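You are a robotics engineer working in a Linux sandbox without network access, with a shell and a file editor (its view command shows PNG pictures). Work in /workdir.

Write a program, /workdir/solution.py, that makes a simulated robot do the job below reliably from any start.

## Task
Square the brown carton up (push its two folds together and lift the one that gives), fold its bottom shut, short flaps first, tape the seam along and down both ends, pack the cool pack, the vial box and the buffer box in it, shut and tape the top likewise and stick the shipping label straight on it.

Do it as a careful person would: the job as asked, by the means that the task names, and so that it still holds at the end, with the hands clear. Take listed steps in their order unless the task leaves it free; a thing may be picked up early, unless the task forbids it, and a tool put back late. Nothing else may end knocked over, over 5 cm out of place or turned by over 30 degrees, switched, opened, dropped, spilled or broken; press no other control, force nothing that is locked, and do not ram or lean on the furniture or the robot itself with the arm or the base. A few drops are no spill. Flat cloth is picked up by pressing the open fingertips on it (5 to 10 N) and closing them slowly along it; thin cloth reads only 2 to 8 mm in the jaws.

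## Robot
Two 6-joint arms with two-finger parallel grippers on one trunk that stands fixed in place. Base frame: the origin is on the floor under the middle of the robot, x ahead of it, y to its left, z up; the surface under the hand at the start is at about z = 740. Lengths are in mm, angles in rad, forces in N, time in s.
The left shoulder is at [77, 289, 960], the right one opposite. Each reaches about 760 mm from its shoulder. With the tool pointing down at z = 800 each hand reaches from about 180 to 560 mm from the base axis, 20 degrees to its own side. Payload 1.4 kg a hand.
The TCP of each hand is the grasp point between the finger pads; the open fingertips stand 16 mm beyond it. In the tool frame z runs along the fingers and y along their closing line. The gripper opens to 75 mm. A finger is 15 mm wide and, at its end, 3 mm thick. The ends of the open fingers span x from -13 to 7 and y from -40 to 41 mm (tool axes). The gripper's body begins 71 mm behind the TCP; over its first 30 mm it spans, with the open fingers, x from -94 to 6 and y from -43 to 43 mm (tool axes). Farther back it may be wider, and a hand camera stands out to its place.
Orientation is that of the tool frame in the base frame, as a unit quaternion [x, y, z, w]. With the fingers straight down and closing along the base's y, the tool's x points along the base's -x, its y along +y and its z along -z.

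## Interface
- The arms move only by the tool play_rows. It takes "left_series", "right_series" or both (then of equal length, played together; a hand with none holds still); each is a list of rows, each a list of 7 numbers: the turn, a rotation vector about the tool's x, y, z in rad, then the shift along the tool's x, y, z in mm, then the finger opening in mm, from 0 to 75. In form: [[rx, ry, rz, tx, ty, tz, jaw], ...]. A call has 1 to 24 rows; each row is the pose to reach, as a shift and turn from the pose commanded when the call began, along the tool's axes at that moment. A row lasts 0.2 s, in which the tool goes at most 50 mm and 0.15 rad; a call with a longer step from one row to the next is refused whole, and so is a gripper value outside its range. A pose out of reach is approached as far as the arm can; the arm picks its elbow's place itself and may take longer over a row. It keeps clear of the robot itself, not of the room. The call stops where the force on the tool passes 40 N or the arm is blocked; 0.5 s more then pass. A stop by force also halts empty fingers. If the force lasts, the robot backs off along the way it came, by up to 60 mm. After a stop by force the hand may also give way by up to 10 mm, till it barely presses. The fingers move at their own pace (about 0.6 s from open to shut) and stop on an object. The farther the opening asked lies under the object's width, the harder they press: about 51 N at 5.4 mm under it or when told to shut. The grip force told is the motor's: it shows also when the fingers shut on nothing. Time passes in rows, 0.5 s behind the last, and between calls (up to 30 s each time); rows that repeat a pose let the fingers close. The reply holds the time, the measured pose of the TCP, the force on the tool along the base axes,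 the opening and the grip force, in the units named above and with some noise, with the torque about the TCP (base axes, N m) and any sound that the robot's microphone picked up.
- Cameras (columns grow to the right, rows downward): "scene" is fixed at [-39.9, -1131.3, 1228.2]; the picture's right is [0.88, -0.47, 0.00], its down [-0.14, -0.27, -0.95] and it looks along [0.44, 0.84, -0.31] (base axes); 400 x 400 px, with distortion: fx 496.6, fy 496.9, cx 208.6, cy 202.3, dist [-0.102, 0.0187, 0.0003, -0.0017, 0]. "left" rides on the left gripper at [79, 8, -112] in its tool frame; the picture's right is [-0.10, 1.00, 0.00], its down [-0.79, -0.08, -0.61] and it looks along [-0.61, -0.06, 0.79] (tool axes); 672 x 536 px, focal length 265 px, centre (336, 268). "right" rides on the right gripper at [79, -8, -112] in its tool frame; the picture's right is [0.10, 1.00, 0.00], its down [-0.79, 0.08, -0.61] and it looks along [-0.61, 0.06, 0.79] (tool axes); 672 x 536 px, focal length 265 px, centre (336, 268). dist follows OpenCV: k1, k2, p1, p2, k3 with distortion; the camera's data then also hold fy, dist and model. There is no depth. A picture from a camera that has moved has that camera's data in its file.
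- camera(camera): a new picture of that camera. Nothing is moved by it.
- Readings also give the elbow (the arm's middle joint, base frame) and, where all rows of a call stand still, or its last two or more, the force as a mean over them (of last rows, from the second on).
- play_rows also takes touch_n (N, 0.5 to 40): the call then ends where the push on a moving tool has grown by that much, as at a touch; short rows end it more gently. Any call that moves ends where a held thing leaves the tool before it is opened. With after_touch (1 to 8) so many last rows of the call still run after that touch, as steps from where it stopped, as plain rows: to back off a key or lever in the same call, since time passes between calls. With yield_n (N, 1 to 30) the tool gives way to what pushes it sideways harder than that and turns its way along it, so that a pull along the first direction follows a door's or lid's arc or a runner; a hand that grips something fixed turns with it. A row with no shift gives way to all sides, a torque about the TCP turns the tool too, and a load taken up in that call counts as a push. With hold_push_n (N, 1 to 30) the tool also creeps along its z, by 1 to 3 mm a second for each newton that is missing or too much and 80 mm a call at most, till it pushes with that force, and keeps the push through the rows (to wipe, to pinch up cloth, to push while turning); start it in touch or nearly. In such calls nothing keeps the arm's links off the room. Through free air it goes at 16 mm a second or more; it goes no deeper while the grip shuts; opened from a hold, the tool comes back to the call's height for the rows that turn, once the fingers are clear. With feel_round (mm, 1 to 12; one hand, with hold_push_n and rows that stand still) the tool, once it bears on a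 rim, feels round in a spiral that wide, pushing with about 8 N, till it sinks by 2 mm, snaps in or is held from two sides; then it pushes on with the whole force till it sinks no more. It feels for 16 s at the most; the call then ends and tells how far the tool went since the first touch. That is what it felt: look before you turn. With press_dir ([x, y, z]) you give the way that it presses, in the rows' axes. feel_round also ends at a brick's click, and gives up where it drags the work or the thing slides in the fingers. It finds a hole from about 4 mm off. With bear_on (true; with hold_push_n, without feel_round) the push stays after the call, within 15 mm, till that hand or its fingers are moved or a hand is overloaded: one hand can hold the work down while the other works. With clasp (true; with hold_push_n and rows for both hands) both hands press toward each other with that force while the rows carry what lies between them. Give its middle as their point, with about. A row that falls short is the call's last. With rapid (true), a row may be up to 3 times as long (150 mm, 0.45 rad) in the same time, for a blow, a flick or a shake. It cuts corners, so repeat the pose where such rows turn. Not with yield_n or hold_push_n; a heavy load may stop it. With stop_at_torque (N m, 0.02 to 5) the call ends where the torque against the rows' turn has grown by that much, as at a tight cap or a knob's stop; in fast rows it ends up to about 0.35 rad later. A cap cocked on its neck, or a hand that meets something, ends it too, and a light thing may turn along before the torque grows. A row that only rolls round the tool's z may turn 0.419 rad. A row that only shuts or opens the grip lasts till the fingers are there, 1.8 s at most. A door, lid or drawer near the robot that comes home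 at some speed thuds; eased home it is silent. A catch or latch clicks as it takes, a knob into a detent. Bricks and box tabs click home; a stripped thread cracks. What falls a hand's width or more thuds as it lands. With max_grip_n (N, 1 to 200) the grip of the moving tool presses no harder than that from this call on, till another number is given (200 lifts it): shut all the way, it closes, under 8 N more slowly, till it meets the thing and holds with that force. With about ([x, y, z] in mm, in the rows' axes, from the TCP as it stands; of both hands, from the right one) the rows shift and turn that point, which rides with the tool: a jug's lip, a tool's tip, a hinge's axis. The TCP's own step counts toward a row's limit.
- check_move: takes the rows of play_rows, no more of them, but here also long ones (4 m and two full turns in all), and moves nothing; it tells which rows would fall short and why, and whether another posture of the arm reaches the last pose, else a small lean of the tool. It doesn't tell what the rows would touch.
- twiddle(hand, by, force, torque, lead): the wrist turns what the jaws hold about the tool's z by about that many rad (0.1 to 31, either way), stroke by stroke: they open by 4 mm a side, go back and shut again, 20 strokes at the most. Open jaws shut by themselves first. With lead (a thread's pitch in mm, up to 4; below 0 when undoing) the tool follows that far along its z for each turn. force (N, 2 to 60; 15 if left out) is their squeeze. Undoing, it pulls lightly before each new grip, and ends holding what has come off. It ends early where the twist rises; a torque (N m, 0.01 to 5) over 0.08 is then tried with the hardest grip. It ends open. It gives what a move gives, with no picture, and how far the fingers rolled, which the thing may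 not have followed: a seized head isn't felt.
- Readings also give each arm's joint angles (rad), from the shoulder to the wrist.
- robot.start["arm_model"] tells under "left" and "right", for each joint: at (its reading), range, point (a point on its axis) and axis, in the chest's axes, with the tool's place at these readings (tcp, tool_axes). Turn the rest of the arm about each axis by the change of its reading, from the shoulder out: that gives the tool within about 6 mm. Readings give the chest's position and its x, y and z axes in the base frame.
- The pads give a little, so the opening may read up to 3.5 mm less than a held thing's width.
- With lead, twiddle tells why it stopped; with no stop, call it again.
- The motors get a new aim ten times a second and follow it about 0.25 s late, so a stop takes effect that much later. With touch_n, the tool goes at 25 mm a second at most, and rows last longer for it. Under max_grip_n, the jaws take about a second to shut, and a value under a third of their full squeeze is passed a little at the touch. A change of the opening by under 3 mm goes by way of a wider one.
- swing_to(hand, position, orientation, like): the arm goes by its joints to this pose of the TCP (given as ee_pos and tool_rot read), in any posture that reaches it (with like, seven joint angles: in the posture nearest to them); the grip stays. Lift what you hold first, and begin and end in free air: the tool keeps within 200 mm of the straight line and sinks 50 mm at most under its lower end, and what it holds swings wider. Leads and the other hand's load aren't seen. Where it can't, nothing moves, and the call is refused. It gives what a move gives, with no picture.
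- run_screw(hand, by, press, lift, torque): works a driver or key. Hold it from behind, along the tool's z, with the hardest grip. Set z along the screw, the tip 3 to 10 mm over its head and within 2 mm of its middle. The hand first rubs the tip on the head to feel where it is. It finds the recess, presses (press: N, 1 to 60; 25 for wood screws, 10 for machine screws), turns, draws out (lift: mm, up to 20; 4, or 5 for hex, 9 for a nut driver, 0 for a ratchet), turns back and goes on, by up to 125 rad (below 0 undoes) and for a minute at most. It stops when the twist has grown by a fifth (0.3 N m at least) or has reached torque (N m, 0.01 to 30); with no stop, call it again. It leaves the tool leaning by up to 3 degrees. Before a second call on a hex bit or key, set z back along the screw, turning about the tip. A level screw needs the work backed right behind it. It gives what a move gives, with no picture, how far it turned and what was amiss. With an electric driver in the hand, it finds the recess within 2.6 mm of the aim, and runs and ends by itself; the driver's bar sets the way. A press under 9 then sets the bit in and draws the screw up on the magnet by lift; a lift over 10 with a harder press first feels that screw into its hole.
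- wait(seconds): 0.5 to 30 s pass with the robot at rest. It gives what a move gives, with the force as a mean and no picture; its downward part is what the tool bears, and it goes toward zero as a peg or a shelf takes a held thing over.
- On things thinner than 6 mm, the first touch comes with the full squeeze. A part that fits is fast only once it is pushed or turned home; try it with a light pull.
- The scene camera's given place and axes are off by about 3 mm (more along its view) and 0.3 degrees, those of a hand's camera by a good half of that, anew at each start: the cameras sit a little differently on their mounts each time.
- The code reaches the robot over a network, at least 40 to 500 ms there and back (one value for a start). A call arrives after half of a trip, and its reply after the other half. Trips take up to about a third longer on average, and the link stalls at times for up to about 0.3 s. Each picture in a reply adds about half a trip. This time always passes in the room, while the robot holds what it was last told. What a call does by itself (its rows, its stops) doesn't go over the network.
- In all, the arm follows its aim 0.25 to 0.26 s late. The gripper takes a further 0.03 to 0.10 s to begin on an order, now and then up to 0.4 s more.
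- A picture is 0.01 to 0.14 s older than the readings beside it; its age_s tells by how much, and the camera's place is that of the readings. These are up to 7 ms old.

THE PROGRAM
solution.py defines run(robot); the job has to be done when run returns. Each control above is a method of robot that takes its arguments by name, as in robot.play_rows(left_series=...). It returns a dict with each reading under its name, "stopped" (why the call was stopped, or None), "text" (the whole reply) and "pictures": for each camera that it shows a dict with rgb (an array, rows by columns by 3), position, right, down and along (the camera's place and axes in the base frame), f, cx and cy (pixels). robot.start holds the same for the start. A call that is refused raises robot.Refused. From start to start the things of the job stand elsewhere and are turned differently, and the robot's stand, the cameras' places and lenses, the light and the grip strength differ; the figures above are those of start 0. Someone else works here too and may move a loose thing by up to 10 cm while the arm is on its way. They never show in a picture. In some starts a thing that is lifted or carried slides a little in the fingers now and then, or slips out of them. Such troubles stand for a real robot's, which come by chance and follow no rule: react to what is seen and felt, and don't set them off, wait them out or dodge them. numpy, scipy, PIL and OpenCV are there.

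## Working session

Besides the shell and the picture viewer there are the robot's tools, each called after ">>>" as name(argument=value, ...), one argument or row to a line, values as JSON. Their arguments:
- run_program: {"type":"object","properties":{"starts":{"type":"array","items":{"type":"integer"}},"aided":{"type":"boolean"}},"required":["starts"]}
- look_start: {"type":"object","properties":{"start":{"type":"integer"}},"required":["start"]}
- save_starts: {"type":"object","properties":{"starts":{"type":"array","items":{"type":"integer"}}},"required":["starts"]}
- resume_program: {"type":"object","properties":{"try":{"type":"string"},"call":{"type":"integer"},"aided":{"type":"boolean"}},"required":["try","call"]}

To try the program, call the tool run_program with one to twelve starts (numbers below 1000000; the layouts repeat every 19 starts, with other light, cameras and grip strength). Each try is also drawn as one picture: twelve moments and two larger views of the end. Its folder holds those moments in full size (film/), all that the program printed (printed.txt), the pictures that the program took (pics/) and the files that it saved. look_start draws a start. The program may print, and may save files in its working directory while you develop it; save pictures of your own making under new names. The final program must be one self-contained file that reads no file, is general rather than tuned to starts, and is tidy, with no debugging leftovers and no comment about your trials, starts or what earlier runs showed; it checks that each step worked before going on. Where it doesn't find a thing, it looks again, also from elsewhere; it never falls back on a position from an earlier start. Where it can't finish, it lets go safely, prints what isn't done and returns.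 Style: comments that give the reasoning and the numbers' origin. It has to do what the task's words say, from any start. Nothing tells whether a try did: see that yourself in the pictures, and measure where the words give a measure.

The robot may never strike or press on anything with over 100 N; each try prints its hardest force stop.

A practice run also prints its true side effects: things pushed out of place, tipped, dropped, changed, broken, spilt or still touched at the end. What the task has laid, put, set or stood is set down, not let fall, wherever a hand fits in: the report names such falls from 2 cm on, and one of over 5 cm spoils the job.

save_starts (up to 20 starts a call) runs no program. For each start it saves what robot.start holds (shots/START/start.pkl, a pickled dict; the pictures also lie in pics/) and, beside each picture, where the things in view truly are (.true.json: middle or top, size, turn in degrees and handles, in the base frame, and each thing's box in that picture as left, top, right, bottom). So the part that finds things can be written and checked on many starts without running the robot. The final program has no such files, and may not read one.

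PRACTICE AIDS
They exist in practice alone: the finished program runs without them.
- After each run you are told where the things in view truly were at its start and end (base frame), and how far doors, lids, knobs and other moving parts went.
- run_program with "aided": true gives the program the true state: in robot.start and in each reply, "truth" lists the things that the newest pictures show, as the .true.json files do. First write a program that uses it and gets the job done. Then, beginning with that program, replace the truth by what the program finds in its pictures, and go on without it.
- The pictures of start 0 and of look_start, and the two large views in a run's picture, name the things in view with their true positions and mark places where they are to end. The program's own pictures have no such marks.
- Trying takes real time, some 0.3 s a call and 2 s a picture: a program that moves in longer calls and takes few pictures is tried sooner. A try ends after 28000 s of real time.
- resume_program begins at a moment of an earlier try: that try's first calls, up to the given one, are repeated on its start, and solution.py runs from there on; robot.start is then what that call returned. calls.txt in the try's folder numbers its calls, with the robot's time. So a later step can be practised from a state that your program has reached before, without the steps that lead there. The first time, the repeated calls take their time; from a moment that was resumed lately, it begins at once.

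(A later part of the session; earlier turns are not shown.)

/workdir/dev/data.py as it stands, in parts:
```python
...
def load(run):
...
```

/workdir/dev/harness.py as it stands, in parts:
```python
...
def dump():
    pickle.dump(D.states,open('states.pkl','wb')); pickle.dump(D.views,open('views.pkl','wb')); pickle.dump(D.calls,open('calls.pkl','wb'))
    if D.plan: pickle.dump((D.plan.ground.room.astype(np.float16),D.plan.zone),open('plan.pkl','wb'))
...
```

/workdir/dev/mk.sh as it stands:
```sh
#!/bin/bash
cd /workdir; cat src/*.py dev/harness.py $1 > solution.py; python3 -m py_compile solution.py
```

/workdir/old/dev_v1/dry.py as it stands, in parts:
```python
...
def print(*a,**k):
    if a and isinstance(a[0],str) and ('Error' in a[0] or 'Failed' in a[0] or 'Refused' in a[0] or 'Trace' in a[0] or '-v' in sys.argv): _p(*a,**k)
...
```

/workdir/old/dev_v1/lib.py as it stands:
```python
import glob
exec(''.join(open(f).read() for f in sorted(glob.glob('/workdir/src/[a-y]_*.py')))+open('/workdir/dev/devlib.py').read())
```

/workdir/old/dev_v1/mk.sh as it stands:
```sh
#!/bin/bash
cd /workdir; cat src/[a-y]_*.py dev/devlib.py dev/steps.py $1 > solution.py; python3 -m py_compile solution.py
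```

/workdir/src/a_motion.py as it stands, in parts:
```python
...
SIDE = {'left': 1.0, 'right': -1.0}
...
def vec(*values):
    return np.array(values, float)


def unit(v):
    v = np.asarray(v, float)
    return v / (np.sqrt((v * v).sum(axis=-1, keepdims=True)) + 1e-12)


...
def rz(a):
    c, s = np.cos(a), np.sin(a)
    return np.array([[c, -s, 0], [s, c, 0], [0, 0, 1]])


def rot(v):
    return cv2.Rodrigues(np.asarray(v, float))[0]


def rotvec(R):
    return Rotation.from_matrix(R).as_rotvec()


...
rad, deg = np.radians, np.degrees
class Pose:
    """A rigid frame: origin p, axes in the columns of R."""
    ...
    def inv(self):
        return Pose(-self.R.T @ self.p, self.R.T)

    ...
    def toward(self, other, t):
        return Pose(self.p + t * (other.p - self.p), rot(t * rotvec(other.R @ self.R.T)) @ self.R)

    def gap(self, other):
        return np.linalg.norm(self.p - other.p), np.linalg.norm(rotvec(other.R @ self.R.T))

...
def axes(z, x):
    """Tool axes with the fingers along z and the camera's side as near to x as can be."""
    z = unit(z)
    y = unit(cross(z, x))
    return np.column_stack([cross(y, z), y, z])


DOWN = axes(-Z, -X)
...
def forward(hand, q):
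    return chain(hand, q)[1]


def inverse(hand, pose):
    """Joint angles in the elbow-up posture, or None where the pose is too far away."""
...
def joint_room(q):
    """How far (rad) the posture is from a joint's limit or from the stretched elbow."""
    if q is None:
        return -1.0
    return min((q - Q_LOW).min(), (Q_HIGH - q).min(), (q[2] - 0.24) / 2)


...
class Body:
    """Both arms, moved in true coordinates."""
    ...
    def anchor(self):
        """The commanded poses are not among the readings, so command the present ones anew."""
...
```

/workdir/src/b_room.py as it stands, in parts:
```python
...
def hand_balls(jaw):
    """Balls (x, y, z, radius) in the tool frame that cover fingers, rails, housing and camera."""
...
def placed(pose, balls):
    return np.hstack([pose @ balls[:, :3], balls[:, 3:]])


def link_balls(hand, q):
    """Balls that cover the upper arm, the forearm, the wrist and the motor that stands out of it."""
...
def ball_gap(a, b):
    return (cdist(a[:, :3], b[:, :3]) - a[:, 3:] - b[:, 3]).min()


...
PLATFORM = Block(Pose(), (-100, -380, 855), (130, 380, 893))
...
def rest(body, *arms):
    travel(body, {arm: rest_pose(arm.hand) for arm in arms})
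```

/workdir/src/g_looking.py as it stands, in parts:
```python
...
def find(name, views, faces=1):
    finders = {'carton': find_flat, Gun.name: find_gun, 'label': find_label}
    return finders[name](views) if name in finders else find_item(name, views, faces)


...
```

```bash
cd /workdir && for s in 7 3 6 11; do echo == $s; cut -c1-260 runs/071_start$s/log.txt; done
```

```text
== 7
#0 t0  STEP survey
#72 t134  places [388.   0. 740.] [378. -85. 740.]@0
#72 t134  carton [412.9  76.1] -0.3° s0.99 | err [-2.1  1.1] -0.3°
#72 t134  tape gun [ 434.2 -349.7] 9.9° s0.99 | err [-4.8  1.3] -0.1°
#72 t134  label [ 594.6 -225.2] -0.4° s0.97 | err [-5.4 -0.2] -0.4°
#72 t134  cool pack [562.2 381.8] 156.7° s0.47 | err [8.2 1.8] -0.3°
#72 t134  vial box [369.5 261.9] 177.7° s0.83 | err [-0.5  1.9] -0.3°
#72 t134  buffer box [500.7 255.9] 132.5° s0.79 | err [-1.3  0.9] -0.5°
#72 t134  STEP square_up
#72 t134  > drag  [378. -85. 740.]@0
#82 t180  FAILED the move was stopped: right hand out of reach, approached as far as the arm can play:416 < play:601 < travel:612 < look:1367 < look_round:1377 < make_room:2429 < square_up:2472
#82 t180  > let_go 
#89 t193  > pick  tape gun right [-76. -18.  28.]@180 60.0
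#91 t195    = refind tape gun (from 91) [ 435.9 -350.8] 9.9° s0.98 | err [-3.1  0.2] -0.1°
#101 t210  = pick True
#101 t210  > put  right [ 455. -448.  740.]@70 60.0
#108 t224  > pick  vial box left [ 0.  0. 42.]@0 72.0 25
#110 t227    = refind vial box (from 110) [369.2 262.3] 177.7° s0.91 | err [-0.8  2.3] -0.3°
#120 t242  = pick True
#120 t242  > put  left [334. 304. 740.]@-135 72.0
#128 t254  > review 
#134 t271  FAILED the move was stopped: left hand out of reach, approached as far as the arm can play:416 < play:601 < travel:612 < look:1367 < look_round:1377 < review:2395 < make_room:2435 < square_up:2472
#134 t271  > let_go 
#141 t284  > review 
#147 t298  FAILED the move was stopped: left hand out of reach, approached as far as the arm can play:416 < play:601 < travel:612 < look:1367 < look_round:1377 < review:2395 < make_room:2435 < square_up:2472
#147 t298  > let_go 
#154 t311  STEP return_gun
#158 t316  = refind tape gun (from 158) [ 456.9 -445.3] 69.5° s0.95 | err [-5.1 -0.3] 0.5°
#158 t316  > pick  tape gun right [-76. -18.  28.]@180 60.0
#160 t322    = refind tape gun (from 160) [ 456.3 -444.4] 69.3° s1.00 | err [-5.7  0.6] 0.3°
#170 t336  = pick True
#170 t336  > put  right [ 436. -351.  740.]@10 60.0
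#177 t347    STOPPED stopped in row 1 (right hand): the force on the tool passed its limit at 42 N (the readings are from after the stop); the commanded pose is now the measured one
#179 t349  FAILED the move was stopped: stopped in row 1 (right hand): the force on the tool passed its limit at 42 N (the readings are from after the stop); the commanded pose is now the measured one play:416 < fingers:423 < put:1489 < carry_gun:1893 < return
#179 t349  > let_go 
#187 t361    > search  tape gun [ 435.9 -350.8  740. ]  1
#191 t367    = search [ 493.9 -332.2] -4.6° s0.99 | err [-3.1  0.8] 0.4°
#191 t367  = refind tape gun (from 187) [ 493.9 -332.2] -4.6° s0.99 | err [-3.1  0.8] 0.4°
#191 t367  > pick  tape gun right [-76. -18.  28.]@180 60.0
#193 t369    = refind tape gun (from 193) [ 493.7 -331.7] -4.2° s1.00 | err [-3.3  1.3] 0.8°
#200 t381  = pick True
#200 t381  > put  right [ 436. -351.  740.]@10 60.0
#211 t396  = refind tape gun (from 211) [ 438. -351.] 9.8° s1.00 | err [-4.  1.] -0.2°
#211 t396  STEP g
#211 t396  > let_go 
#212 t400  end real 486 cpu 39 rss 309
== 3
#0 t0  STEP survey
#72 t122  places [388.   0. 740.] [378. -85. 740.]@0
#72 t122  carton [415.2 -27.7] 0.1° s0.99 | err [ 0.2 -2.7] 0.1°
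#72 t122  tape gun [ 439.9 -453.2] 10.6° s0.97 | err [ 0.9 -2.2] 0.6°
#72 t122  label [ 599.9 -327.8] 0.0° s0.98 | err [-0.1 -2.8] 0.0°
#72 t122  cool pack [505.9 307.1] 120.4° s0.65 | err [0.9 3.1] 0.4°
#72 t122  vial box [415.4 120.4] 2.5° s0.75 | err [ 0.4 -2.6] 0.5°
#72 t122  buffer box [621.8 168.5] 85.2° s0.99 | err [ 0.8 -1.5] 0.2°
#72 t122  STEP square_up
#72 t122  > pick  vial box left [ 0.  0. 42.]@180 72.0 25
#74 t149    = refind vial box (from 74) [419.9 121. ] 2.5° s0.82 | err [ 4.9 -2. ] 0.5°
#79 t157  = pick True
#79 t157  > put  left [310. 256. 740.]@90 72.0
#86 t169  > drag  [378. -85. 740.]@0
#96 t189  FAILED the move was stopped: right hand out of reach, approached as far as the arm can play:416 < play:601 < travel:612 < look:1367 < look_round:1377 < make_room:2429 < square_up:2472
#96 t189  > let_go 
#100 t197  > pick  tape gun right [-76. -18.  28.]@180 60.0
#102 t199    = refind tape gun (from 102) [ 441.4 -452.5] 10.7° s1.00 | err [ 2.4 -1.5] 0.7°
#112 t212  = pick True
#112 t212  > put  right [ 405. -520.  740.]@55 60.0
#119 t225  > review 
#125 t238  FAILED the move was stopped: right hand out of reach, approached as far as the arm can play:416 < play:601 < travel:612 < look:1367 < look_round:1377 < review:2395 < make_room:2435 < square_up:2472
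#125 t238  > let_go 
#134 t252  > review 
#140 t265  FAILED the move was stopped: right hand out of reach, approached as far as the arm can play:416 < play:601 < travel:612 < look:1367 < look_round:1377 < review:2395 < make_room:2435 < square_up:2472
#140 t265  > let_go 
#144 t273  STEP return_gun
#148 t277  = refind tape gun (from 148) [ 405.5 -519.6] 54.9° s0.95 | err [ 0.5 -3.6] 0.9°
#148 t277  > pick  tape gun right [-76. -18.  28.]@180 60.0
#150 t282    = refind tape gun (from 150) [ 405.2 -519.2] 54.7° s1.00 | err [ 0.2 -3.2] 0.7°
#160 t295  = pick True
#160 t295  > put  right [ 441. -452.  740.]@11 60.0
#172 t310  = refind tape gun (from 172) [ 442.4 -447.7] 11.8° s0.98 | err [ 1.4 -2.7] 0.8°
#172 t310  STEP g
#172 t310  > let_go 
#173 t313  end real 396 cpu 36 rss 312
== 6
#0 t0  STEP survey
#72 t119  places [388.   0. 740.] [363. -85. 740.]@0
#72 t119  carton [ 364.6 -145.1] -14.5° s0.99 | err [-0.4 -3.1] 0.5°
#72 t119  tape gun [ 336.9 -521.5] 0.3° s0.95 | err [-0.1 -1.5] 0.3°
#72 t119  label [ 537.6 -438.5] -11.3° s0.99 | err [-0.4 -2.5] -0.3°
#72 t119  cool pack [273.1 210.9] 59.9° s0.63 | err [-2.9 -4.1] 0.9°
#72 t119  vial box [281.9  69.1] 59.8° s0.70 | err [-0.1 -1.9] -0.2°
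#72 t119  buffer box [427.5 132.5] 60.7° s0.72 | err [ 0.5 -1.5] -0.3°
#72 t119  STEP square_up
#72 t119  > pick  vial box left [ 0.  0. 42.]@0 72.0 25
#75 t147    = refind vial box (from 75) [281.9  67.8] 59.6° s0.92 | err [-0.1 -3.2] -0.4°
#83 t158  = pick True
#83 t158  > put  left [190.  64. 740.]@90 72.0
#86 t162  FAILED the move was stopped: left hand out of reach, approached as far as the arm can play:416 < play:601 < travel:612 < put:1481 < park:2356 < <genexpr>:2411 < clear_one:2411 < make_room:2427 < square_up:2472
#86 t162  > let_go 
#86 t162    > put  left [282.  68. 739.]@60
#94 t178  > pick  vial box left [ 0.  0. 42.]@0 72.0 25
#97 t186    = refind vial box (from 97) [280.6  70. ] 59.2° s0.99 | err [-0.4 -3. ] 0.2°
#104 t195  = pick True
#104 t195  > put  left [190.  64. 740.]@90 72.0
#107 t199  FAILED the move was stopped: left hand out of reach, approached as far as the arm can play:416 < play:601 < travel:612 < put:1481 < park:2356 < <genexpr>:2411 < clear_one:2411 < make_room:2427 < square_up:2472
#107 t199  > let_go 
#107 t199    > put  left [281.  70. 739.]@59
#116 t216  > pick  vial box left [ 0.  0. 42.]@0 72.0 25
#119 t224    = refind vial box (from 119) [279.8  71.7] 59.2° s0.99 | err [-0.2 -2.3] 0.2°
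#129 t236  = pick True
#129 t236  > put  left [190.  76. 740.]@90 72.0
#132 t240  FAILED the move was stopped: left hand out of reach, approached as far as the arm can play:416 < play:601 < travel:612 < put:1481 < park:2356 < <genexpr>:2411 < clear_one:2411 < make_room:2427 < square_up:2472
#132 t240  > let_go 
#132 t240    > put  left [280.  72. 739.]@59
#141 t257  STEP return_gun
#145 t261  = refind tape gun (from 145) [ 337.4 -521.8] 0.5° s0.89 | err [ 0.4 -1.8] 0.5°
#145 t261  STEP g
#145 t261  > let_go 
#146 t264  end real 325 cpu 31 rss 301
== 11
#0 t0  STEP survey
#72 t126  places [388.   0. 740.] [363. -85. 740.]@0
#72 t126  carton [328.7  20.2] 0.0° s1.00 | err [2.7 2.2] 0.0°
#72 t126  tape gun [ 340.6 -399. ] 5.2° s0.91 | err [1.6 2. ] 0.2°
#72 t126  label [ 548.1 -295.7] -21.5° s0.98 | err [2.1 1.3] 0.5°
#72 t126  cool pack [330.8 330.8] 94.4° s0.71 | err [ 5.8 -0.2] -0.6°
#72 t126  vial box [240.9 211.2] 76.8° s0.71 | err [2.9 3.2] -0.2°
#72 t126  buffer box [512.4 -84.3] 69.6° s0.87 | err [3.4 1.7] -0.4°
#72 t126  STEP square_up
#72 t126  > haul   buffer box
#80 t164      > search  buffer box [ 497.4 -110.3  739.3]  3
#83 t169      = search [ 524.4 -156.9] 70.4° s0.78 | err [2.4 2.1] 0.4°
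#83 t169    = refind buffer box (from 80) [ 524.4 -156.9] 70.4° s0.78 | err [2.4 2.1] 0.4°
#83 t169  = haul True
#83 t169  > haul   buffer box
#94 t188    = refind buffer box (from 94) [ 519.9 -132.1] 69.8° s0.82 | err [2.9 1.9] -0.2°
#94 t188  = haul True
#94 t188  > pick  buffer box right [ 0.  0. 32.]@180 66.0 25
#96 t194    = refind buffer box (from 96) [ 519.5 -131.3] 70.3° s1.00 | err [2.5 2.7] 0.3°
#105 t207  = pick True
#105 t207  > put  right [ 262. -320.  740.]@0 66.0
#112 t220  > drag  [363. -85. 740.]@0
#123 t238  = refind carton (from 123) [360.1  -5.7] 0.0° s0.97 | err [2.1 2.3] 0.0°
#123 t238  > pick  tape gun right [-76. -18.  28.]@180 60.0
#125 t242    = refind tape gun (from 125) [ 339.6 -398.9] 4.9° s1.00 | err [0.6 2.1] -0.1°
#134 t254  = pick True
#134 t254  > put  right [ 365. -470.  740.]@55 60.0
#141 t268  > pick  vial box left [ 0.  0. 42.]@0 72.0 25
#143 t271    = refind vial box (from 143) [241.9 210.7] 76.6° s1.00 | err [3.9 2.7] -0.4°
#148 t276  FAILED the move was stopped: left hand out of reach, approached as far as the arm can play:416 < move:420 < pick:1457 < park:2355 < <genexpr>:2411 < clear_one:2411 < make_room:2432 < square_up:2472
#148 t276  > let_go 
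#152 t286  > pick  vial box left [ 0.  0. 42.]@0 72.0 25
#154 t292    = refind vial box (from 154) [241.9 210.9] 76.7° s1.00 | err [3.9 2.9] -0.3°
#161 t300  FAILED the move was stopped: left hand out of reach, approached as far as the arm can play:416 < move:420 < pick:1457 < park:2355 < <genexpr>:2411 < clear_one:2411 < make_room:2432 < square_up:2472
#161 t300  > let_go 
#165 t310  > pick  vial box left [ 0.  0. 42.]@0 72.0 25
#167 t315    = refind vial box (from 167) [242.1 210.6] 76.6° s1.00 | err [4.1 2.6] -0.4°
#173 t322  FAILED the move was stopped: left hand out of reach, approached as far as the arm can play:416 < move:420 < pick:1457 < park:2355 < <genexpr>:2411 < clear_one:2411 < make_room:2432 < square_up:2472
#173 t322  > let_go 
#177 t332  STEP return_gun
#181 t336  = refind tape gun (from 181) [ 368.1 -469.2] 55.1° s0.96 | err [1.1 1.8] 0.1°
#181 t336  > pick  tape gun right [-76. -18.  28.]@180 60.0
#183 t341    = refind tape gun (from 183) [ 366.9 -469. ] 55.4° s1.00 | err [-0.1  2. ] 0.4°
#193 t354  = pick True
#193 t354  > put  right [ 340. -399.  740.]@5 60.0
#204 t370  = refind tape gun (from 204) [ 341.9 -398.1] 4.0° s0.98 | err [1.9 1.9] 0.0°
#204 t370  STEP g
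#204 t370  > let_go 
#205 t373  end real 449 cpu 40 rss 313
```

```bash
cd /workdir && cat dev/lib.py dev/sub.py; cat > tmp/why.py <<'E'
import sys; sys.path.insert(0,'dev')
from lib import *
np.set_printoptions(precision=2,suppress=True,linewidth=200)
for d in sys.argv[1:]:
    C=pickle.load(open(f'runs/{d}/calls.pkl','rb'))
    for i,(n,r,g) in enumerate(C):
        ks=[k for k in r if 'reach' in k]
        if ks or r.get('stopped'):
            print(d,n,{k:r[k] for k in ks},r.get('stopped'))
            for h in SIDE:
                q=np.delete(np.array(r[h+'_joint angles']),2)
                print('   ',h,q,forward(h,q).p,'prev goal',g[h][0],'elbow',r[h+'_elbow'])
E
python3 tmp/why.py 071_start7 071_start3 071_start6 071_start11 | cut -c1-420; ls runs/071_start7; sed -n 80,84p runs/071_start7/calls.txt | cut -c1-600
```

```text
import glob
exec(''.join(open(f).read() for f in sorted(glob.glob('/workdir/src/*.py')))+open('/workdir/dev/harness.py').read())
def sub(f,a,b):
    f='/workdir/'+f; s=open(f).read(); assert s.count(a)==1,(f,a,s.count(a)); open(f,'w').write(s.replace(a,b))
071_start7 81 {'right hand out of reach, approached as far as the arm can': 'row 7 (row 7: the arm would meet the other arm; short by 24.0 mm and 0.14 rad)'} None
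    left [ 0.9   0.54  1.23  1.05  1.48 -0.63] [350.   -44.92 956.69] prev goal [ 0.89  0.55  1.23  1.02  1.48 -0.63] elbow [156.4, 179.5, 1186.1]
    right [ 0.37  0.25  1.78  0.86  1.36 -0.24] [ 375.98 -152.06  918.43] prev goal [0.2  0.36 2.   0.58 1.34 0.19] elbow [137.6, -267.9, 1218.4]
071_start7 134 {'left hand out of reach, approached as far as the arm can': 'row 22 (row 22: the arm would meet the other arm; short by 8.0 mm and 0.052 rad)'} None
    left [ 0.74  0.51  1.28  1.02  1.52 -0.6 ] [399.57  12.96 954.8 ] prev goal [0.25 0.11 1.83 0.93 1.77 0.43] elbow [170.4, 199.5, 1189.3]
    right [ 0.47  0.43  1.43  1.03  1.34 -0.33] [407.49 -97.38 946.51] prev goal [ 0.48  0.43  1.41  1.01  1.31 -0.33] elbow [176.6, -242.5, 1200.2]
071_start7 147 {'left hand out of reach, approached as far as the arm can': 'row 21 (row 21: the arm would meet the other arm; short by 11.0 mm and 0.07 rad)'} None
    left [ 0.69  0.51  1.34  1.04  1.56 -0.56] [400.93  46.57 937.81] prev goal [0.25 0.11 1.83 0.93 1.77 0.43] elbow [173.5, 204.0, 1189.6]
    right [ 0.47  0.41  1.42  1.09  1.33 -0.35] [ 396.99 -103.25  952.89] prev goal [ 0.48  0.43  1.41  1.01  1.31 -0.33] elbow [173.1, -241.8, 1199.8]
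071_start7 148 {'left hand out of reach, approached as far as the arm can': 'row 1 (row 1: the arm would meet the other arm; short by 10.0 mm and 0.0 rad)'} None
    left [ 0.69  0.51  1.34  1.05  1.56 -0.56] [399.77  47.25 938.91] prev goal [ 0.69  0.51  1.34  1.04  1.56 -0.56] elbow [173.5, 204.0, 1189.6]
    right [ 0.47  0.41  1.42  1.09  1.33 -0.35] [ 397.   -102.28  953.04] prev goal [ 0.47  0.41  1.42  1.09  1.33 -0.35] elbow [173.1, -241.8, 1199.8]
071_start7 149 {'left hand out of reach, approached as far as the arm can': 'row 1 (row 1: the arm would meet the other arm; short by 16.0 mm and 0.0 rad)'} None
    left [ 0.69  0.51  1.33  1.05  1.56 -0.57] [399.67  47.42 939.4 ] prev goal [ 0.69  0.51  1.34  1.05  1.56 -0.56] elbow [173.5, 204.0, 1189.6]
    right [ 0.47  0.41  1.42  1.09  1.33 -0.35] [ 397.   -102.28  953.04] prev goal [ 0.47  0.41  1.42  1.09  1.33 -0.35] elbow [173.1, -241.8, 1199.8]
071_start7 150 {'left hand out of reach, approached as far as the arm can': 'row 1 (row 1: the arm would meet the other arm; short by 17.0 mm and 0.0 rad)'} None
    left [ 0.69  0.51  1.33  1.05  1.56 -0.57] [399.67  47.42 939.4 ] prev goal [ 0.69  0.51  1.33  1.05  1.56 -0.57] elbow [173.5, 204.0, 1189.6]
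    right [ 0.46  0.41  1.42  1.09  1.33 -0.35] [ 397.39 -102.96  953.04] prev goal [ 0.47  0.41  1.42  1.09  1.33 -0.35] elbow [173.1, -241.8, 1199.8]
071_start7 151 {'right hand out of reach, approached as far as the arm can': 'row 3 (row 3: the arm would meet the other arm; short by 4.0 mm and 0.0 rad)'} None
    left [ 0.71  0.5   1.32  1.05  1.53 -0.57] [395.36  32.35 945.87] prev goal [ 0.69  0.51  1.33  1.05  1.56 -0.57] elbow [170.3, 202.9, 1192.5]
    right [ 0.45  0.41  1.35  1.16  1.33 -0.35] [ 400.29 -107.21  974.04] prev goal [ 0.46  0.41  1.42  1.09  1.33 -0.35] elbow [174.5, -243.2, 1201.4]
071_start7 152 {'right hand out of reach, approached as far as the arm can': 'row 1 (row 1: the arm would meet the other arm; short by 11.0 mm and 0.017 rad)'} None
    left [ 0.71  0.5   1.32  1.04  1.53 -0.57] [395.91  31.87 946.21] prev goal [ 0.71  0.5   1.32  1.05  1.53 -0.57] elbow [170.3, 202.9, 1192.5]
    right [ 0.45  0.41  1.35  1.16  1.33 -0.35] [ 400.5  -107.11  974.3 ] prev goal [ 0.45  0.41  1.35  1.16  1.33 -0.35] elbow [174.5, -243.2, 1201.4]
071_start7 153 {'right hand out of reach, approached as far as the arm can': 'row 1 (row 1: the arm would meet the other arm; short by 11.0 mm and 0.017 rad)'} None
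    left [ 0.71  0.5   1.32  1.04  1.53 -0.57] [395.91  31.87 946.21] prev goal [ 0.71  0.5   1.32  1.04  1.53 -0.57] elbow [170.3, 202.9, 1192.5]
    right [ 0.45  0.41  1.35  1.16  1.33 -0.35] [ 400.5  -107.11  974.3 ] prev goal [ 0.45  0.41  1.35  1.16  1.33 -0.35] elbow [174.5, -243.2, 1201.4]
071_start7 177 {} stopped in row 1 (right hand): the force on the tool passed its limit at 42 N (the readings are from after the stop); the commanded pose is now the measured one
    left [-0.42 -0.14  1.94  0.87  1.26 -0.41] [353.76 394.97 992.92] prev goal [-0.48 -0.19  1.85  1.    1.37 -0.44] elbow [46.6, 293.5, 1220.9]
    right [-0.18  0.58  1.9   0.53  1.35 -0.4 ] [ 413.1  -345.02  782.14] prev goal [-0.21  0.61  1.93  0.49  1.53 -0.42] elbow [221.6, -327.4, 1179.8]
071_start3 95 {'right hand out of reach, approached as far as the arm can': 'row 6 (row 6: the arm would meet the other arm; short by 10.0 mm and 0.07 rad)'} None
    left [ 0.9   0.52  1.28  1.01  1.49 -0.67] [351.46 -42.47 952.88] prev goal [ 0.89  0.52  1.28  1.01  1.49 -0.66] elbow [156.7, 183.3, 1189.9]
    right [ 0.38  0.33  1.71  0.95  1.38 -0.2 ] [ 372.55 -152.52  908.27] prev goal [0.22 0.44 1.9  0.71 1.4  0.21] elbow [157.0, -260.3, 1210.0]
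071_start3 125 {'right hand out of reach, approached as far as the arm can': 'row 12 (row 12: the arm would meet the other arm; short by 24.0 mm and 0.017 rad)'} None
    left [ 0.78  0.49  1.31  0.99  1.49 -0.68] [389.78  -4.58 959.24] prev goal [ 0.78  0.49  1.33  0.98  1.49 -0.68] elbow [161.0, 200.3, 1195.6]
    right [ 0.48  0.4   1.52  0.99  1.5  -0.79] [ 420.21 -132.76  930.69] prev goal [-0.61  0.67  1.37  1.14  1.59 -1.59] elbow [168.9, -243.5, 1202.0]
071_start3 127 {'left hand out of reach, approached as far as the arm can': 'row 3 (row 3: the arm would meet the other arm; short by 9.0 mm and 0.0 rad)'} None
    left [ 0.77  0.5   1.06  1.24  1.48 -0.7 ] [ 385.93    2.03 1016.92] prev goal [ 0.77  0.46  1.21  1.11  1.49 -0.69] elbow [164.2, 197.8, 1192.7]
    right [ 0.48  0.4   1.52  0.99  1.5  -0.79] [ 420.06 -132.46  930.65] prev goal [ 0.48  0.4   1.52  1.    1.5  -0.79] elbow [168.9, -243.5, 1202.0]
071_start3 140 {'right hand out of reach, approached as far as the arm can': 'row 10 (row 10: the arm would meet the other arm; short by 22.0 mm and 0.07 rad)'} None
    left [ 0.77  0.49  1.33  1.05  1.51 -0.69] [380.6   15.81 947.79] prev goal [ 0.78  0.49  1.33  0.98  1.49 -0.68] elbow [162.8, 200.1, 1193.4]
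    right [ 0.46  0.27  1.59  0.98  1.52 -0.64] [ 408.45 -148.7   959.79] prev goal [-0.44 -0.14  1.82  1.05  1.39 -0.41] elbow [144.4, -259.4, 1213.7]
071_start6 84 {'left hand out of reach, approached as far as the arm can': "row 8 (row 8: the arm would meet the robot's body; short by 13.0 mm and 0.07 rad)"} None
    left [ 1.11  0.25  2.06  0.83  1.56 -0.48] [196.79  66.77 855.24] prev goal [ 0.94  0.33  1.95  0.85  1.57 -1.11] elbow [97.1, 222.8, 1214.3]
    right [-0.47 -0.16  1.84  1.02  1.36 -0.42] [ 330.1  -418.93 1019.99] prev goal [-0.48 -0.16  1.83  1.02  1.35 -0.43] elbow [41.4, -290.4, 1221.9]
071_start6 105 {'left hand out of reach, approached as far as the arm can': "row 8 (row 8: the arm would meet the robot's body; short by 10.0 mm and 0.052 rad)"} None
    left [ 1.12  0.24  2.06  0.82  1.58 -0.45] [195.56  65.45 856.68] prev goal [ 0.94  0.32  1.96  0.84  1.57 -1.12] elbow [97.2, 226.7, 1217.3]
    right [-0.45 -0.11  1.81  1.05  1.37 -0.37] [ 333.6  -413.49 1014.71] prev goal [-0.45 -0.12  1.81  1.05  1.37 -0.37] elbow [50.5, -296.0, 1223.9]
071_start6 130 {'left hand out of reach, approached as far as the arm can': "row 8 (row 8: the arm would meet the robot's body; short by 13.0 mm and 0.07 rad)"} None
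    left [ 1.09  0.21  2.1   0.82  1.56 -0.5 ] [197.18  78.1  855.15] prev goal [ 0.94  0.31  1.97  0.84  1.57 -1.12] elbow [94.9, 231.0, 1219.8]
    right [-0.45 -0.12  1.82  1.05  1.36 -0.37] [ 331.69 -410.65 1014.4 ] prev goal [-0.45 -0.12  1.81  1.05  1.37 -0.37] elbow [50.2, -292.1, 1220.0]
071_start11 146 {'left hand out of reach, approached as far as the arm can': "row 3 (row 3: the arm would meet the robot's body; short by 9.0 mm and 0.0 rad)"} None
    left [ 0.64  0.1   2.48  0.64  1.59 -1.13] [240.43 219.15 809.9 ] prev goal [ 0.64  0.04  2.43  0.74  1.59 -1.14] elbow [95.1, 271.3, 1221.7]
    right [-0.58  0.47  1.71  1.    1.6  -1.55] [ 336.45 -540.61  865.06] prev goal [-0.58  0.45  1.73  1.    1.6  -1.56] elbow [175.7, -377.1, 1194.0]
071_start11 159 {'left hand out of reach, approached as far as the arm can': "row 5 (row 5: the arm would meet the robot's body; short by 4.0 mm and 0.0 rad)"} None
    left [ 0.64  0.2   2.51  0.5   1.59 -1.14] [243.19 219.09 783.67] prev goal [ 0.63  0.04  2.43  0.74  1.59 -1.14] elbow [118.8, 257.3, 1220.1]
    right [-0.46 -0.14  1.83  1.04  1.38 -0.42] [ 328.35 -415.64 1013.34] prev goal [-0.46 -0.13  1.82  1.05  1.38 -0.42] elbow [46.4, -293.9, 1223.5]
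071_start11 171 {'left hand out of reach, approached as far as the arm can': "row 3 (row 3: the arm would meet the robot's body; short by 4.0 mm and 0.0 rad)"} None
    left [ 0.64  0.13  2.47  0.62  1.59 -1.13] [241.19 219.47 805.6 ] prev goal [ 0.64  0.04  2.43  0.74  1.59 -1.14] elbow [102.6, 270.3, 1224.1]
    right [-0.46 -0.13  1.82  1.05  1.39 -0.42] [ 329.87 -418.35 1014.78] prev goal [-0.46 -0.13  1.82  1.05  1.38 -0.42] elbow [47.3, -291.9, 1222.3]
calls.pkl
calls.txt
film
film.png
log.txt
pics
plan.pkl
printed.txt
solution.py
states.pkl
views.pkl
80 176.6 s play_rows
81 178.9 s play_rows
82 180.1 s swing_to
83 181.5 s play_rows
84 183.1 s play_rows
```

```bash
cd /workdir && cat > tmp/probe1.py <<'E'

def run(robot):
    body=Body(robot); body.anchor(); rest(body,*body.both)
    L,R=body.both
    def rows(arm,poses):
        s=forward(arm.hand,arm.aim).inv()
        return [[*map(float,rotvec((s@p).R)),*map(float,(s@p).p),75.] for p in poses]
    t=time.time()
    r=robot.check_move(left_series=rows(L,[Pose((350,200,850),DOWN),Pose((100,200,850),DOWN),Pose((350,100,850),DOWN),Pose((100,100,850),DOWN),Pose((350,300,850),DOWN),Pose((100,300,850),DOWN),Pose((350,0,950),DOWN),Pose((100,0,950),DOWN)]))
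    print(time.time()-t,{k:v for k,v in r.items()})
    t=time.time()
    r=robot.check_move(left_series=rows(L,[Pose((380,200,950),DOWN),Pose((380,-100,950),DOWN),Pose((330,200,950),DOWN),Pose((330,-100,950),DOWN)]),right_series=rows(R,[Pose((380,-100,950),DOWN)]*4))
    print(time.time()-t,{k:v for k,v in r.items()})
    t=time.time()
    r=robot.check_move(left_series=rows(L,[Pose((380,200,950),DOWN)]))
    print(time.time()-t,{k:v for k,v in r.items()})
E
bash dev/mk.sh tmp/probe1.py
```

```text
(no output)
```

>>> run_program(
  starts=[7],
  aided=true,
)

```text
start 7: the program ran to its end; ended at 6 s after 6 calls; force stops 0; side effects: none; picture: runs/072_start7/film.png
truly, at the start (base frame, mm): brown carton middle [415.0, 75.0, 742.0], turned -90.0 degrees; cool pack middle [554.0, 380.0, 752.0], turned 157.0 degrees; brown carton inside top [370.0, 75.0, 818.0], turned -90.0 degrees; vial box middle [370.0, 260.0, 760.0], turned -2.0 degrees; buffer box middle [502.0, 255.0, 758.0], turned -47.0 degrees; shipping label middle [600.0, -225.0, 815.0], turned -90.0 degrees; brown carton back bottom flap middle [326.0, -75.0, 751.0], turned to 0.0 degrees (shut 90.0, open 0.0); brown carton left bottom flap middle [330.0, 110.0, 748.0], turned to 0.0 degrees (shut 90.0, open 0.0); brown carton back wall middle [415.0, -75.0, 751.0], turned to 178.0 degrees (shut 90.0, open 0.0); brown carton front bottom flap middle [326.0, 75.0, 742.0], turned to 0.0 degrees (shut 90.0, open 0.0); brown carton left wall middle [415.0, 110.0, 748.0], turned to 2.0 degrees (shut 90.0, open 0.0); brown carton back top flap middle [504.0, -75.0, 751.0], turned to 0.0 degrees (shut 90.0, open 0.0); brown carton left top flap middle [500.0, 110.0, 748.0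], turned to 0.0 degrees (shut 90.0, open 0.0); brown carton front top flap middle [504.0, 75.0, 742.0], turned to 0.0 degrees (shut 90.0, open 0.0); red tape gun middle [439.0, -351.0, 769.0], turned 10.0 degrees; label feeder middle [626.0, -225.0, 777.0], turned -90.0 degrees
truly, at the end (base frame, mm): brown carton middle [415.0, 75.0, 742.0], turned -90.0 degrees; cool pack middle [554.0, 380.0, 752.0], turned 157.0 degrees; brown carton inside top [370.0, 75.0, 818.0], turned -90.0 degrees; vial box middle [370.0, 260.0, 760.0], turned -2.0 degrees; buffer box middle [502.0, 255.0, 758.0], turned -47.0 degrees; shipping label middle [600.0, -225.0, 815.0], turned -90.0 degrees; red tape gun middle [439.0, -351.0, 769.0], turned 10.0 degrees; brown carton right bottom flap middle [330.0, -110.0, 744.0], turned to -0.0 degrees (shut 90.0, open 0.0); brown carton left bottom flap middle [330.0, 110.0, 748.0], turned to 0.0 degrees (shut 90.0, open 0.0); brown carton right wall middle [415.0, -110.0, 744.0], turned to 2.0 degrees (shut 90.0, open 0.0); brown carton left wall middle [415.0, 110.0, 748.0], turned to 2.0 degrees (shut 90.0, open 0.0); rotor bucket middle [575.0, -650.0, 784.0], turned -95.0 degrees; label feeder middle [626.0, -225.0, 777.0], turned -90.0 degrees; brown carton back bottom flap middle [326.0, -75.0, 751.0], turned to 0.0 degrees (shut 90.0, open 0.0); brown carton front bottom flap middle [326.0, 75.0, 742.0], turned to 0.0 degrees (shut 90.0, open 0.0); brown carton back wall middle [415.0, -75.0, 751.0], turned to 178.0 degrees (shut 90.0, open 0.0)
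truly, parts that move: brown carton back bottom flap turns from 90 (shut) to 0 (open) degrees: 0 at the start, 0 to 0 on the way, 0 at the end; brown carton left bottom flap turns from 90 (shut) to 0 (open) degrees: 0 at the start, 0 to 0 on the way, 0 at the end; brown carton back wall turns from 90 (shut) to 0 (open) degrees: 178 at the start, 178 to 178 on the way, 178 at the end; brown carton front bottom flap turns from 90 (shut) to 0 (open) degrees: 0 at the start, 0 to 0 on the way, 0 at the end; brown carton left wall turns from 90 (shut) to 0 (open) degrees: 2 at the start, 2 to 2 on the way, 2 at the end; brown carton back top flap turns from 90 (shut) to 0 (open) degrees: 0 at the start, 0 to 0 on the way, 0 at the end; brown carton left top flap turns from 90 (shut) to 0 (open) degrees: 0 at the start, 0 to 0 on the way, 0 at the end; brown carton front top flap turns from 90 (shut) to 0 (open) degrees: 0 at the start, 0 to 0 on the way, 0 at the end
ze': [220.0, 101.0, 4.0], 'yaw': -90.0, 'tilt': 0, 'foot_top_z': [740.0, 743.0]}, {'name': 'cool pack', 'centre': [554.0, 380.0, 752.0], 'size': [122.0, 55.0, 24.0], 'yaw': 157.0, 'tilt': 0, 'foot_top_z': [740.0, 764.0]}, {'name': 'brown carton inside', 'top': [370.0, 75.0, 818.0], 'size': [208.0, 138.0], 'yaw': -90.0}, {'name': 'vial box', 'centre': [370.0, 260.0, 760.0], 'size': [105.0, 52.0, 40.0], 'yaw': -2.0, 'tilt': 0, 'foot_top_z': [740.0, 780.0]}, {'name': 'buffer box', 'centre': [502.0, 255.0, 758.0], 'size': [85.0, 46.0, 36.0], 'yaw': -47.0, 'tilt': 0, 'foot_top_z': [740.0, 776.0]}, {'name': 'shipping label', 'centre': [600.0, -225.0, 815.0], 'size': [76.0, 114.0, 0.0], 'yaw': -90.0, 'tilt': 0, 'foot_top_z': [814.0, 816.0]}, {'name': 'red tape gun', 'centre': [439.0, -351.0, 769.0], 'size': [307.0, 125.0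, 58.0], 'yaw': 10.0, 'tilt': 0, 'foot_top_z': [740.0, 798.0], 'handles': [[350.0, -384.0, 769.0]]}, {'name': 'brown carton left bottom flap', 'centre': [330.0, 110.0, 748.0], 'handles': [[300.0, 86.0, 749.0]], 'moves': 'turns', 'axis': [0.0, -1.0, 0.03], 'pivot': [368.0, 110.0, 748.0], 'now': 0.0, 'shut_open': [90.0, 0.0]}, {'name': 'brown carton left wall', 'centre': [415.0, 110.0, 748.0], 'moves': 'turns', 'axis': [-1.0, 0.0, 0.0], 'pivot': [415.0, 35.0, 749.0], 'now': 2.0, 'shut_open': [90.0, 0.0]}, {'name': 'rotor bucket', 'centre': [575.0, -650.0, 784.0], 'size': [50.0, 78.0, 88.0], 'yaw': -95.0, 'tilt': 0, 'foot_top_z': [740.0, 828.0]}, {'name': 'label feeder', 'centre': [626.0, -225.0, 777.0], 'size': [120.0, 118.0, 75.0], 'yaw': -90.0, 'tilt': 0, 'foot_top_z': [740.0, 815.0]}, {'name': 'brown carton back bottom flap', 'centre': [326.0, -75.0, 751.0], 'handles': [[296.0, -111.0, 751.0]], 'moves': 'turns', 'axis': [0.0, -1.0, 0.0], 'pivot': [364.0, -75.0, 751.0], 'now': 0.0, 'shut_open': [90.0, 0.0]}, {'name': 'brown carton front bottom flap', 'centre': [326.0, 75.0, 742.0], 'handles': [[296.0, 111.0, 742.0]], 'moves': 'turns', 'axis': [0.0, 1.0, 0.0], 'pivot': [364.0, 75.0, 742.0], 'now': 0.0, 'shut_open': [90.0, 0.0]}, {'name': 'brown carton back wall', 'centre': [415.0, -75.0, 751.0], 'moves': 'turns', 'axis': [-1.0, 0.0, 0.0], 'pivot': [415.0, -185.0, 749.0], 'now': 178.0, 'shut_open': [90.0, 0.0]}, {'name': 'brown carton left top flap', 'centre': [500.0, 110.0, 748.0], 'handles': [[530.0, 110.0, 748.0]], 'moves': 'turns', 'axis': [0.0, 1.0, -0.03], 'pivot': [462.0, 110.0, 748.0], 'now': 0.0, 'shut_open': [90.0, 0.0]}], 'pictures': {}}
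```

```bash
cd /workdir && python3 - <<'E'
import re
for l in open('runs/072_start7/printed.txt'):
    i=l.find("'truth'"); print(l[:i if i>0 else 1500][:2500]); print()
E
```

```text
1.7671880722045898 {'stopped': None, 'text': "left hand would fall short: row 2, 3, 4, 5, 6, 7 (row 2: the arm would meet the robot's body; short by 71.0 mm and 0.0 rad; another posture of the arm reaches the last pose)", 'left hand would fall short': "row 2, 3, 4, 5, 6, 7 (row 2: the arm would meet the robot's body; short by 71.0 mm and 0.0 rad; another posture of the arm reaches the last pose)", 

0.6350555419921875 {'stopped': None, 'text': 'left hand would fall short: row 2, 3, 4 (row 2: the arm would meet the other arm; short by 147.0 mm and 0.0 rad; no clear posture reaches the last pose from here; it does with the tool turned by [-0.262, 0.0, 0.0] rad about the base axes)', 'left hand would fall short': 'row 2, 3, 4 (row 2: the arm would meet the other arm; short by 147.0 mm and 0.0 rad; no clear posture reaches the last pose from here; it does with the tool turned by [-0.262, 0.0, 0.0] rad about the base axes)', 

0.4068434238433838 {'stopped': None, 'text': 'every row is in reach', 'every row is in reach': '', 
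```

```bash
cd /workdir && cat > tmp/probe2.py <<'E'

def run(robot):
    import re
    body=Body(robot); body.anchor(); rest(body,*body.both)
    L,R=body.both
    rng=np.random.default_rng(int(time.time()*1e6)%2**31+os.getpid())
    def rows(arm,poses,jaw):
        s=forward(arm.hand,arm.aim).inv()
        return [[*map(float,rotvec((s@p).R)),*map(float,(s@p).p),jaw] for p in poses]
    def turn(lean=55):
        a=rng.uniform(0,2*np.pi); return rot(vec(np.cos(a),np.sin(a),0)*rad(lean)*rng.uniform()**0.8)@rz(rng.uniform(-2,2))@axes(-Z,X)@rz(np.pi*rng.integers(2))
    def ok(hand,a,b): 
        qs=[inverse(hand,a.toward(b,t)) for t in np.linspace(0,1,9)]
        return all(joint_room(q)>0.05 for q in qs) and np.abs(np.diff(qs,axis=0)).max()<0.7
    def bl(arm,p,jaw=75): q=inverse(arm.hand,p); return np.vstack([link_balls(arm.hand,q),placed(p,hand_balls(jaw))])
    out=[]; t0=time.time()
    while time.time()-t0<240:
        jaw=float(rng.choice([0,75])); kind=rng.integers(2)
        while True:
            if kind==0:
                b=Pose(rng.uniform((60,-50,755),(200,560,1000)),turn()); a=b+unit(vec(1,rng.normal()*.4,rng.normal()*.3))*rng.uniform(150,250)
                if a.p[2]<750: continue
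                if ok('left',a,b) and ok('left',forward('left',L.aim),a) and PLATFORM.gap(bl(L,a)[6:])>70: c=None; break
            else:
                c=Pose(rng.uniform((280,-200,760),(500,80,1020)),turn()); b=Pose(c.p+rng.normal(size=3)*(50,30,60),turn()); a=b+unit(vec(rng.normal()*.3,1,rng.normal()*.3))*rng.uniform(200,330)
                if ok('left',a,b) and ok('left',forward('left',L.aim),a) and ok('right',forward('right',R.aim),c) and ball_gap(bl(L,a),bl(R,c))>80 and ball_gap(bl(L,b),bl(R,c))<10 and min(PLATFORM.gap(bl(x,p)[6:]) for x,p in((L,a),(L,b),(R,c)))>60: break
        k=dict(left_series=rows(L,[a,a,b],jaw))
        if c: k['right_series']=rows(R,[c]*3,jaw)
        try: r=robot.check_move(**k)
        except robot.Refused as e: print(e); continue
        out.append((kind,jaw,(a.p,a.R),(b.p,b.R),c and (c.p,c.R),r['text']))
    pickle.dump(out,open('guard.pkl','wb')); print(len(out))
E
bash dev/mk.sh tmp/probe2.py
```

```text
(no output)
```

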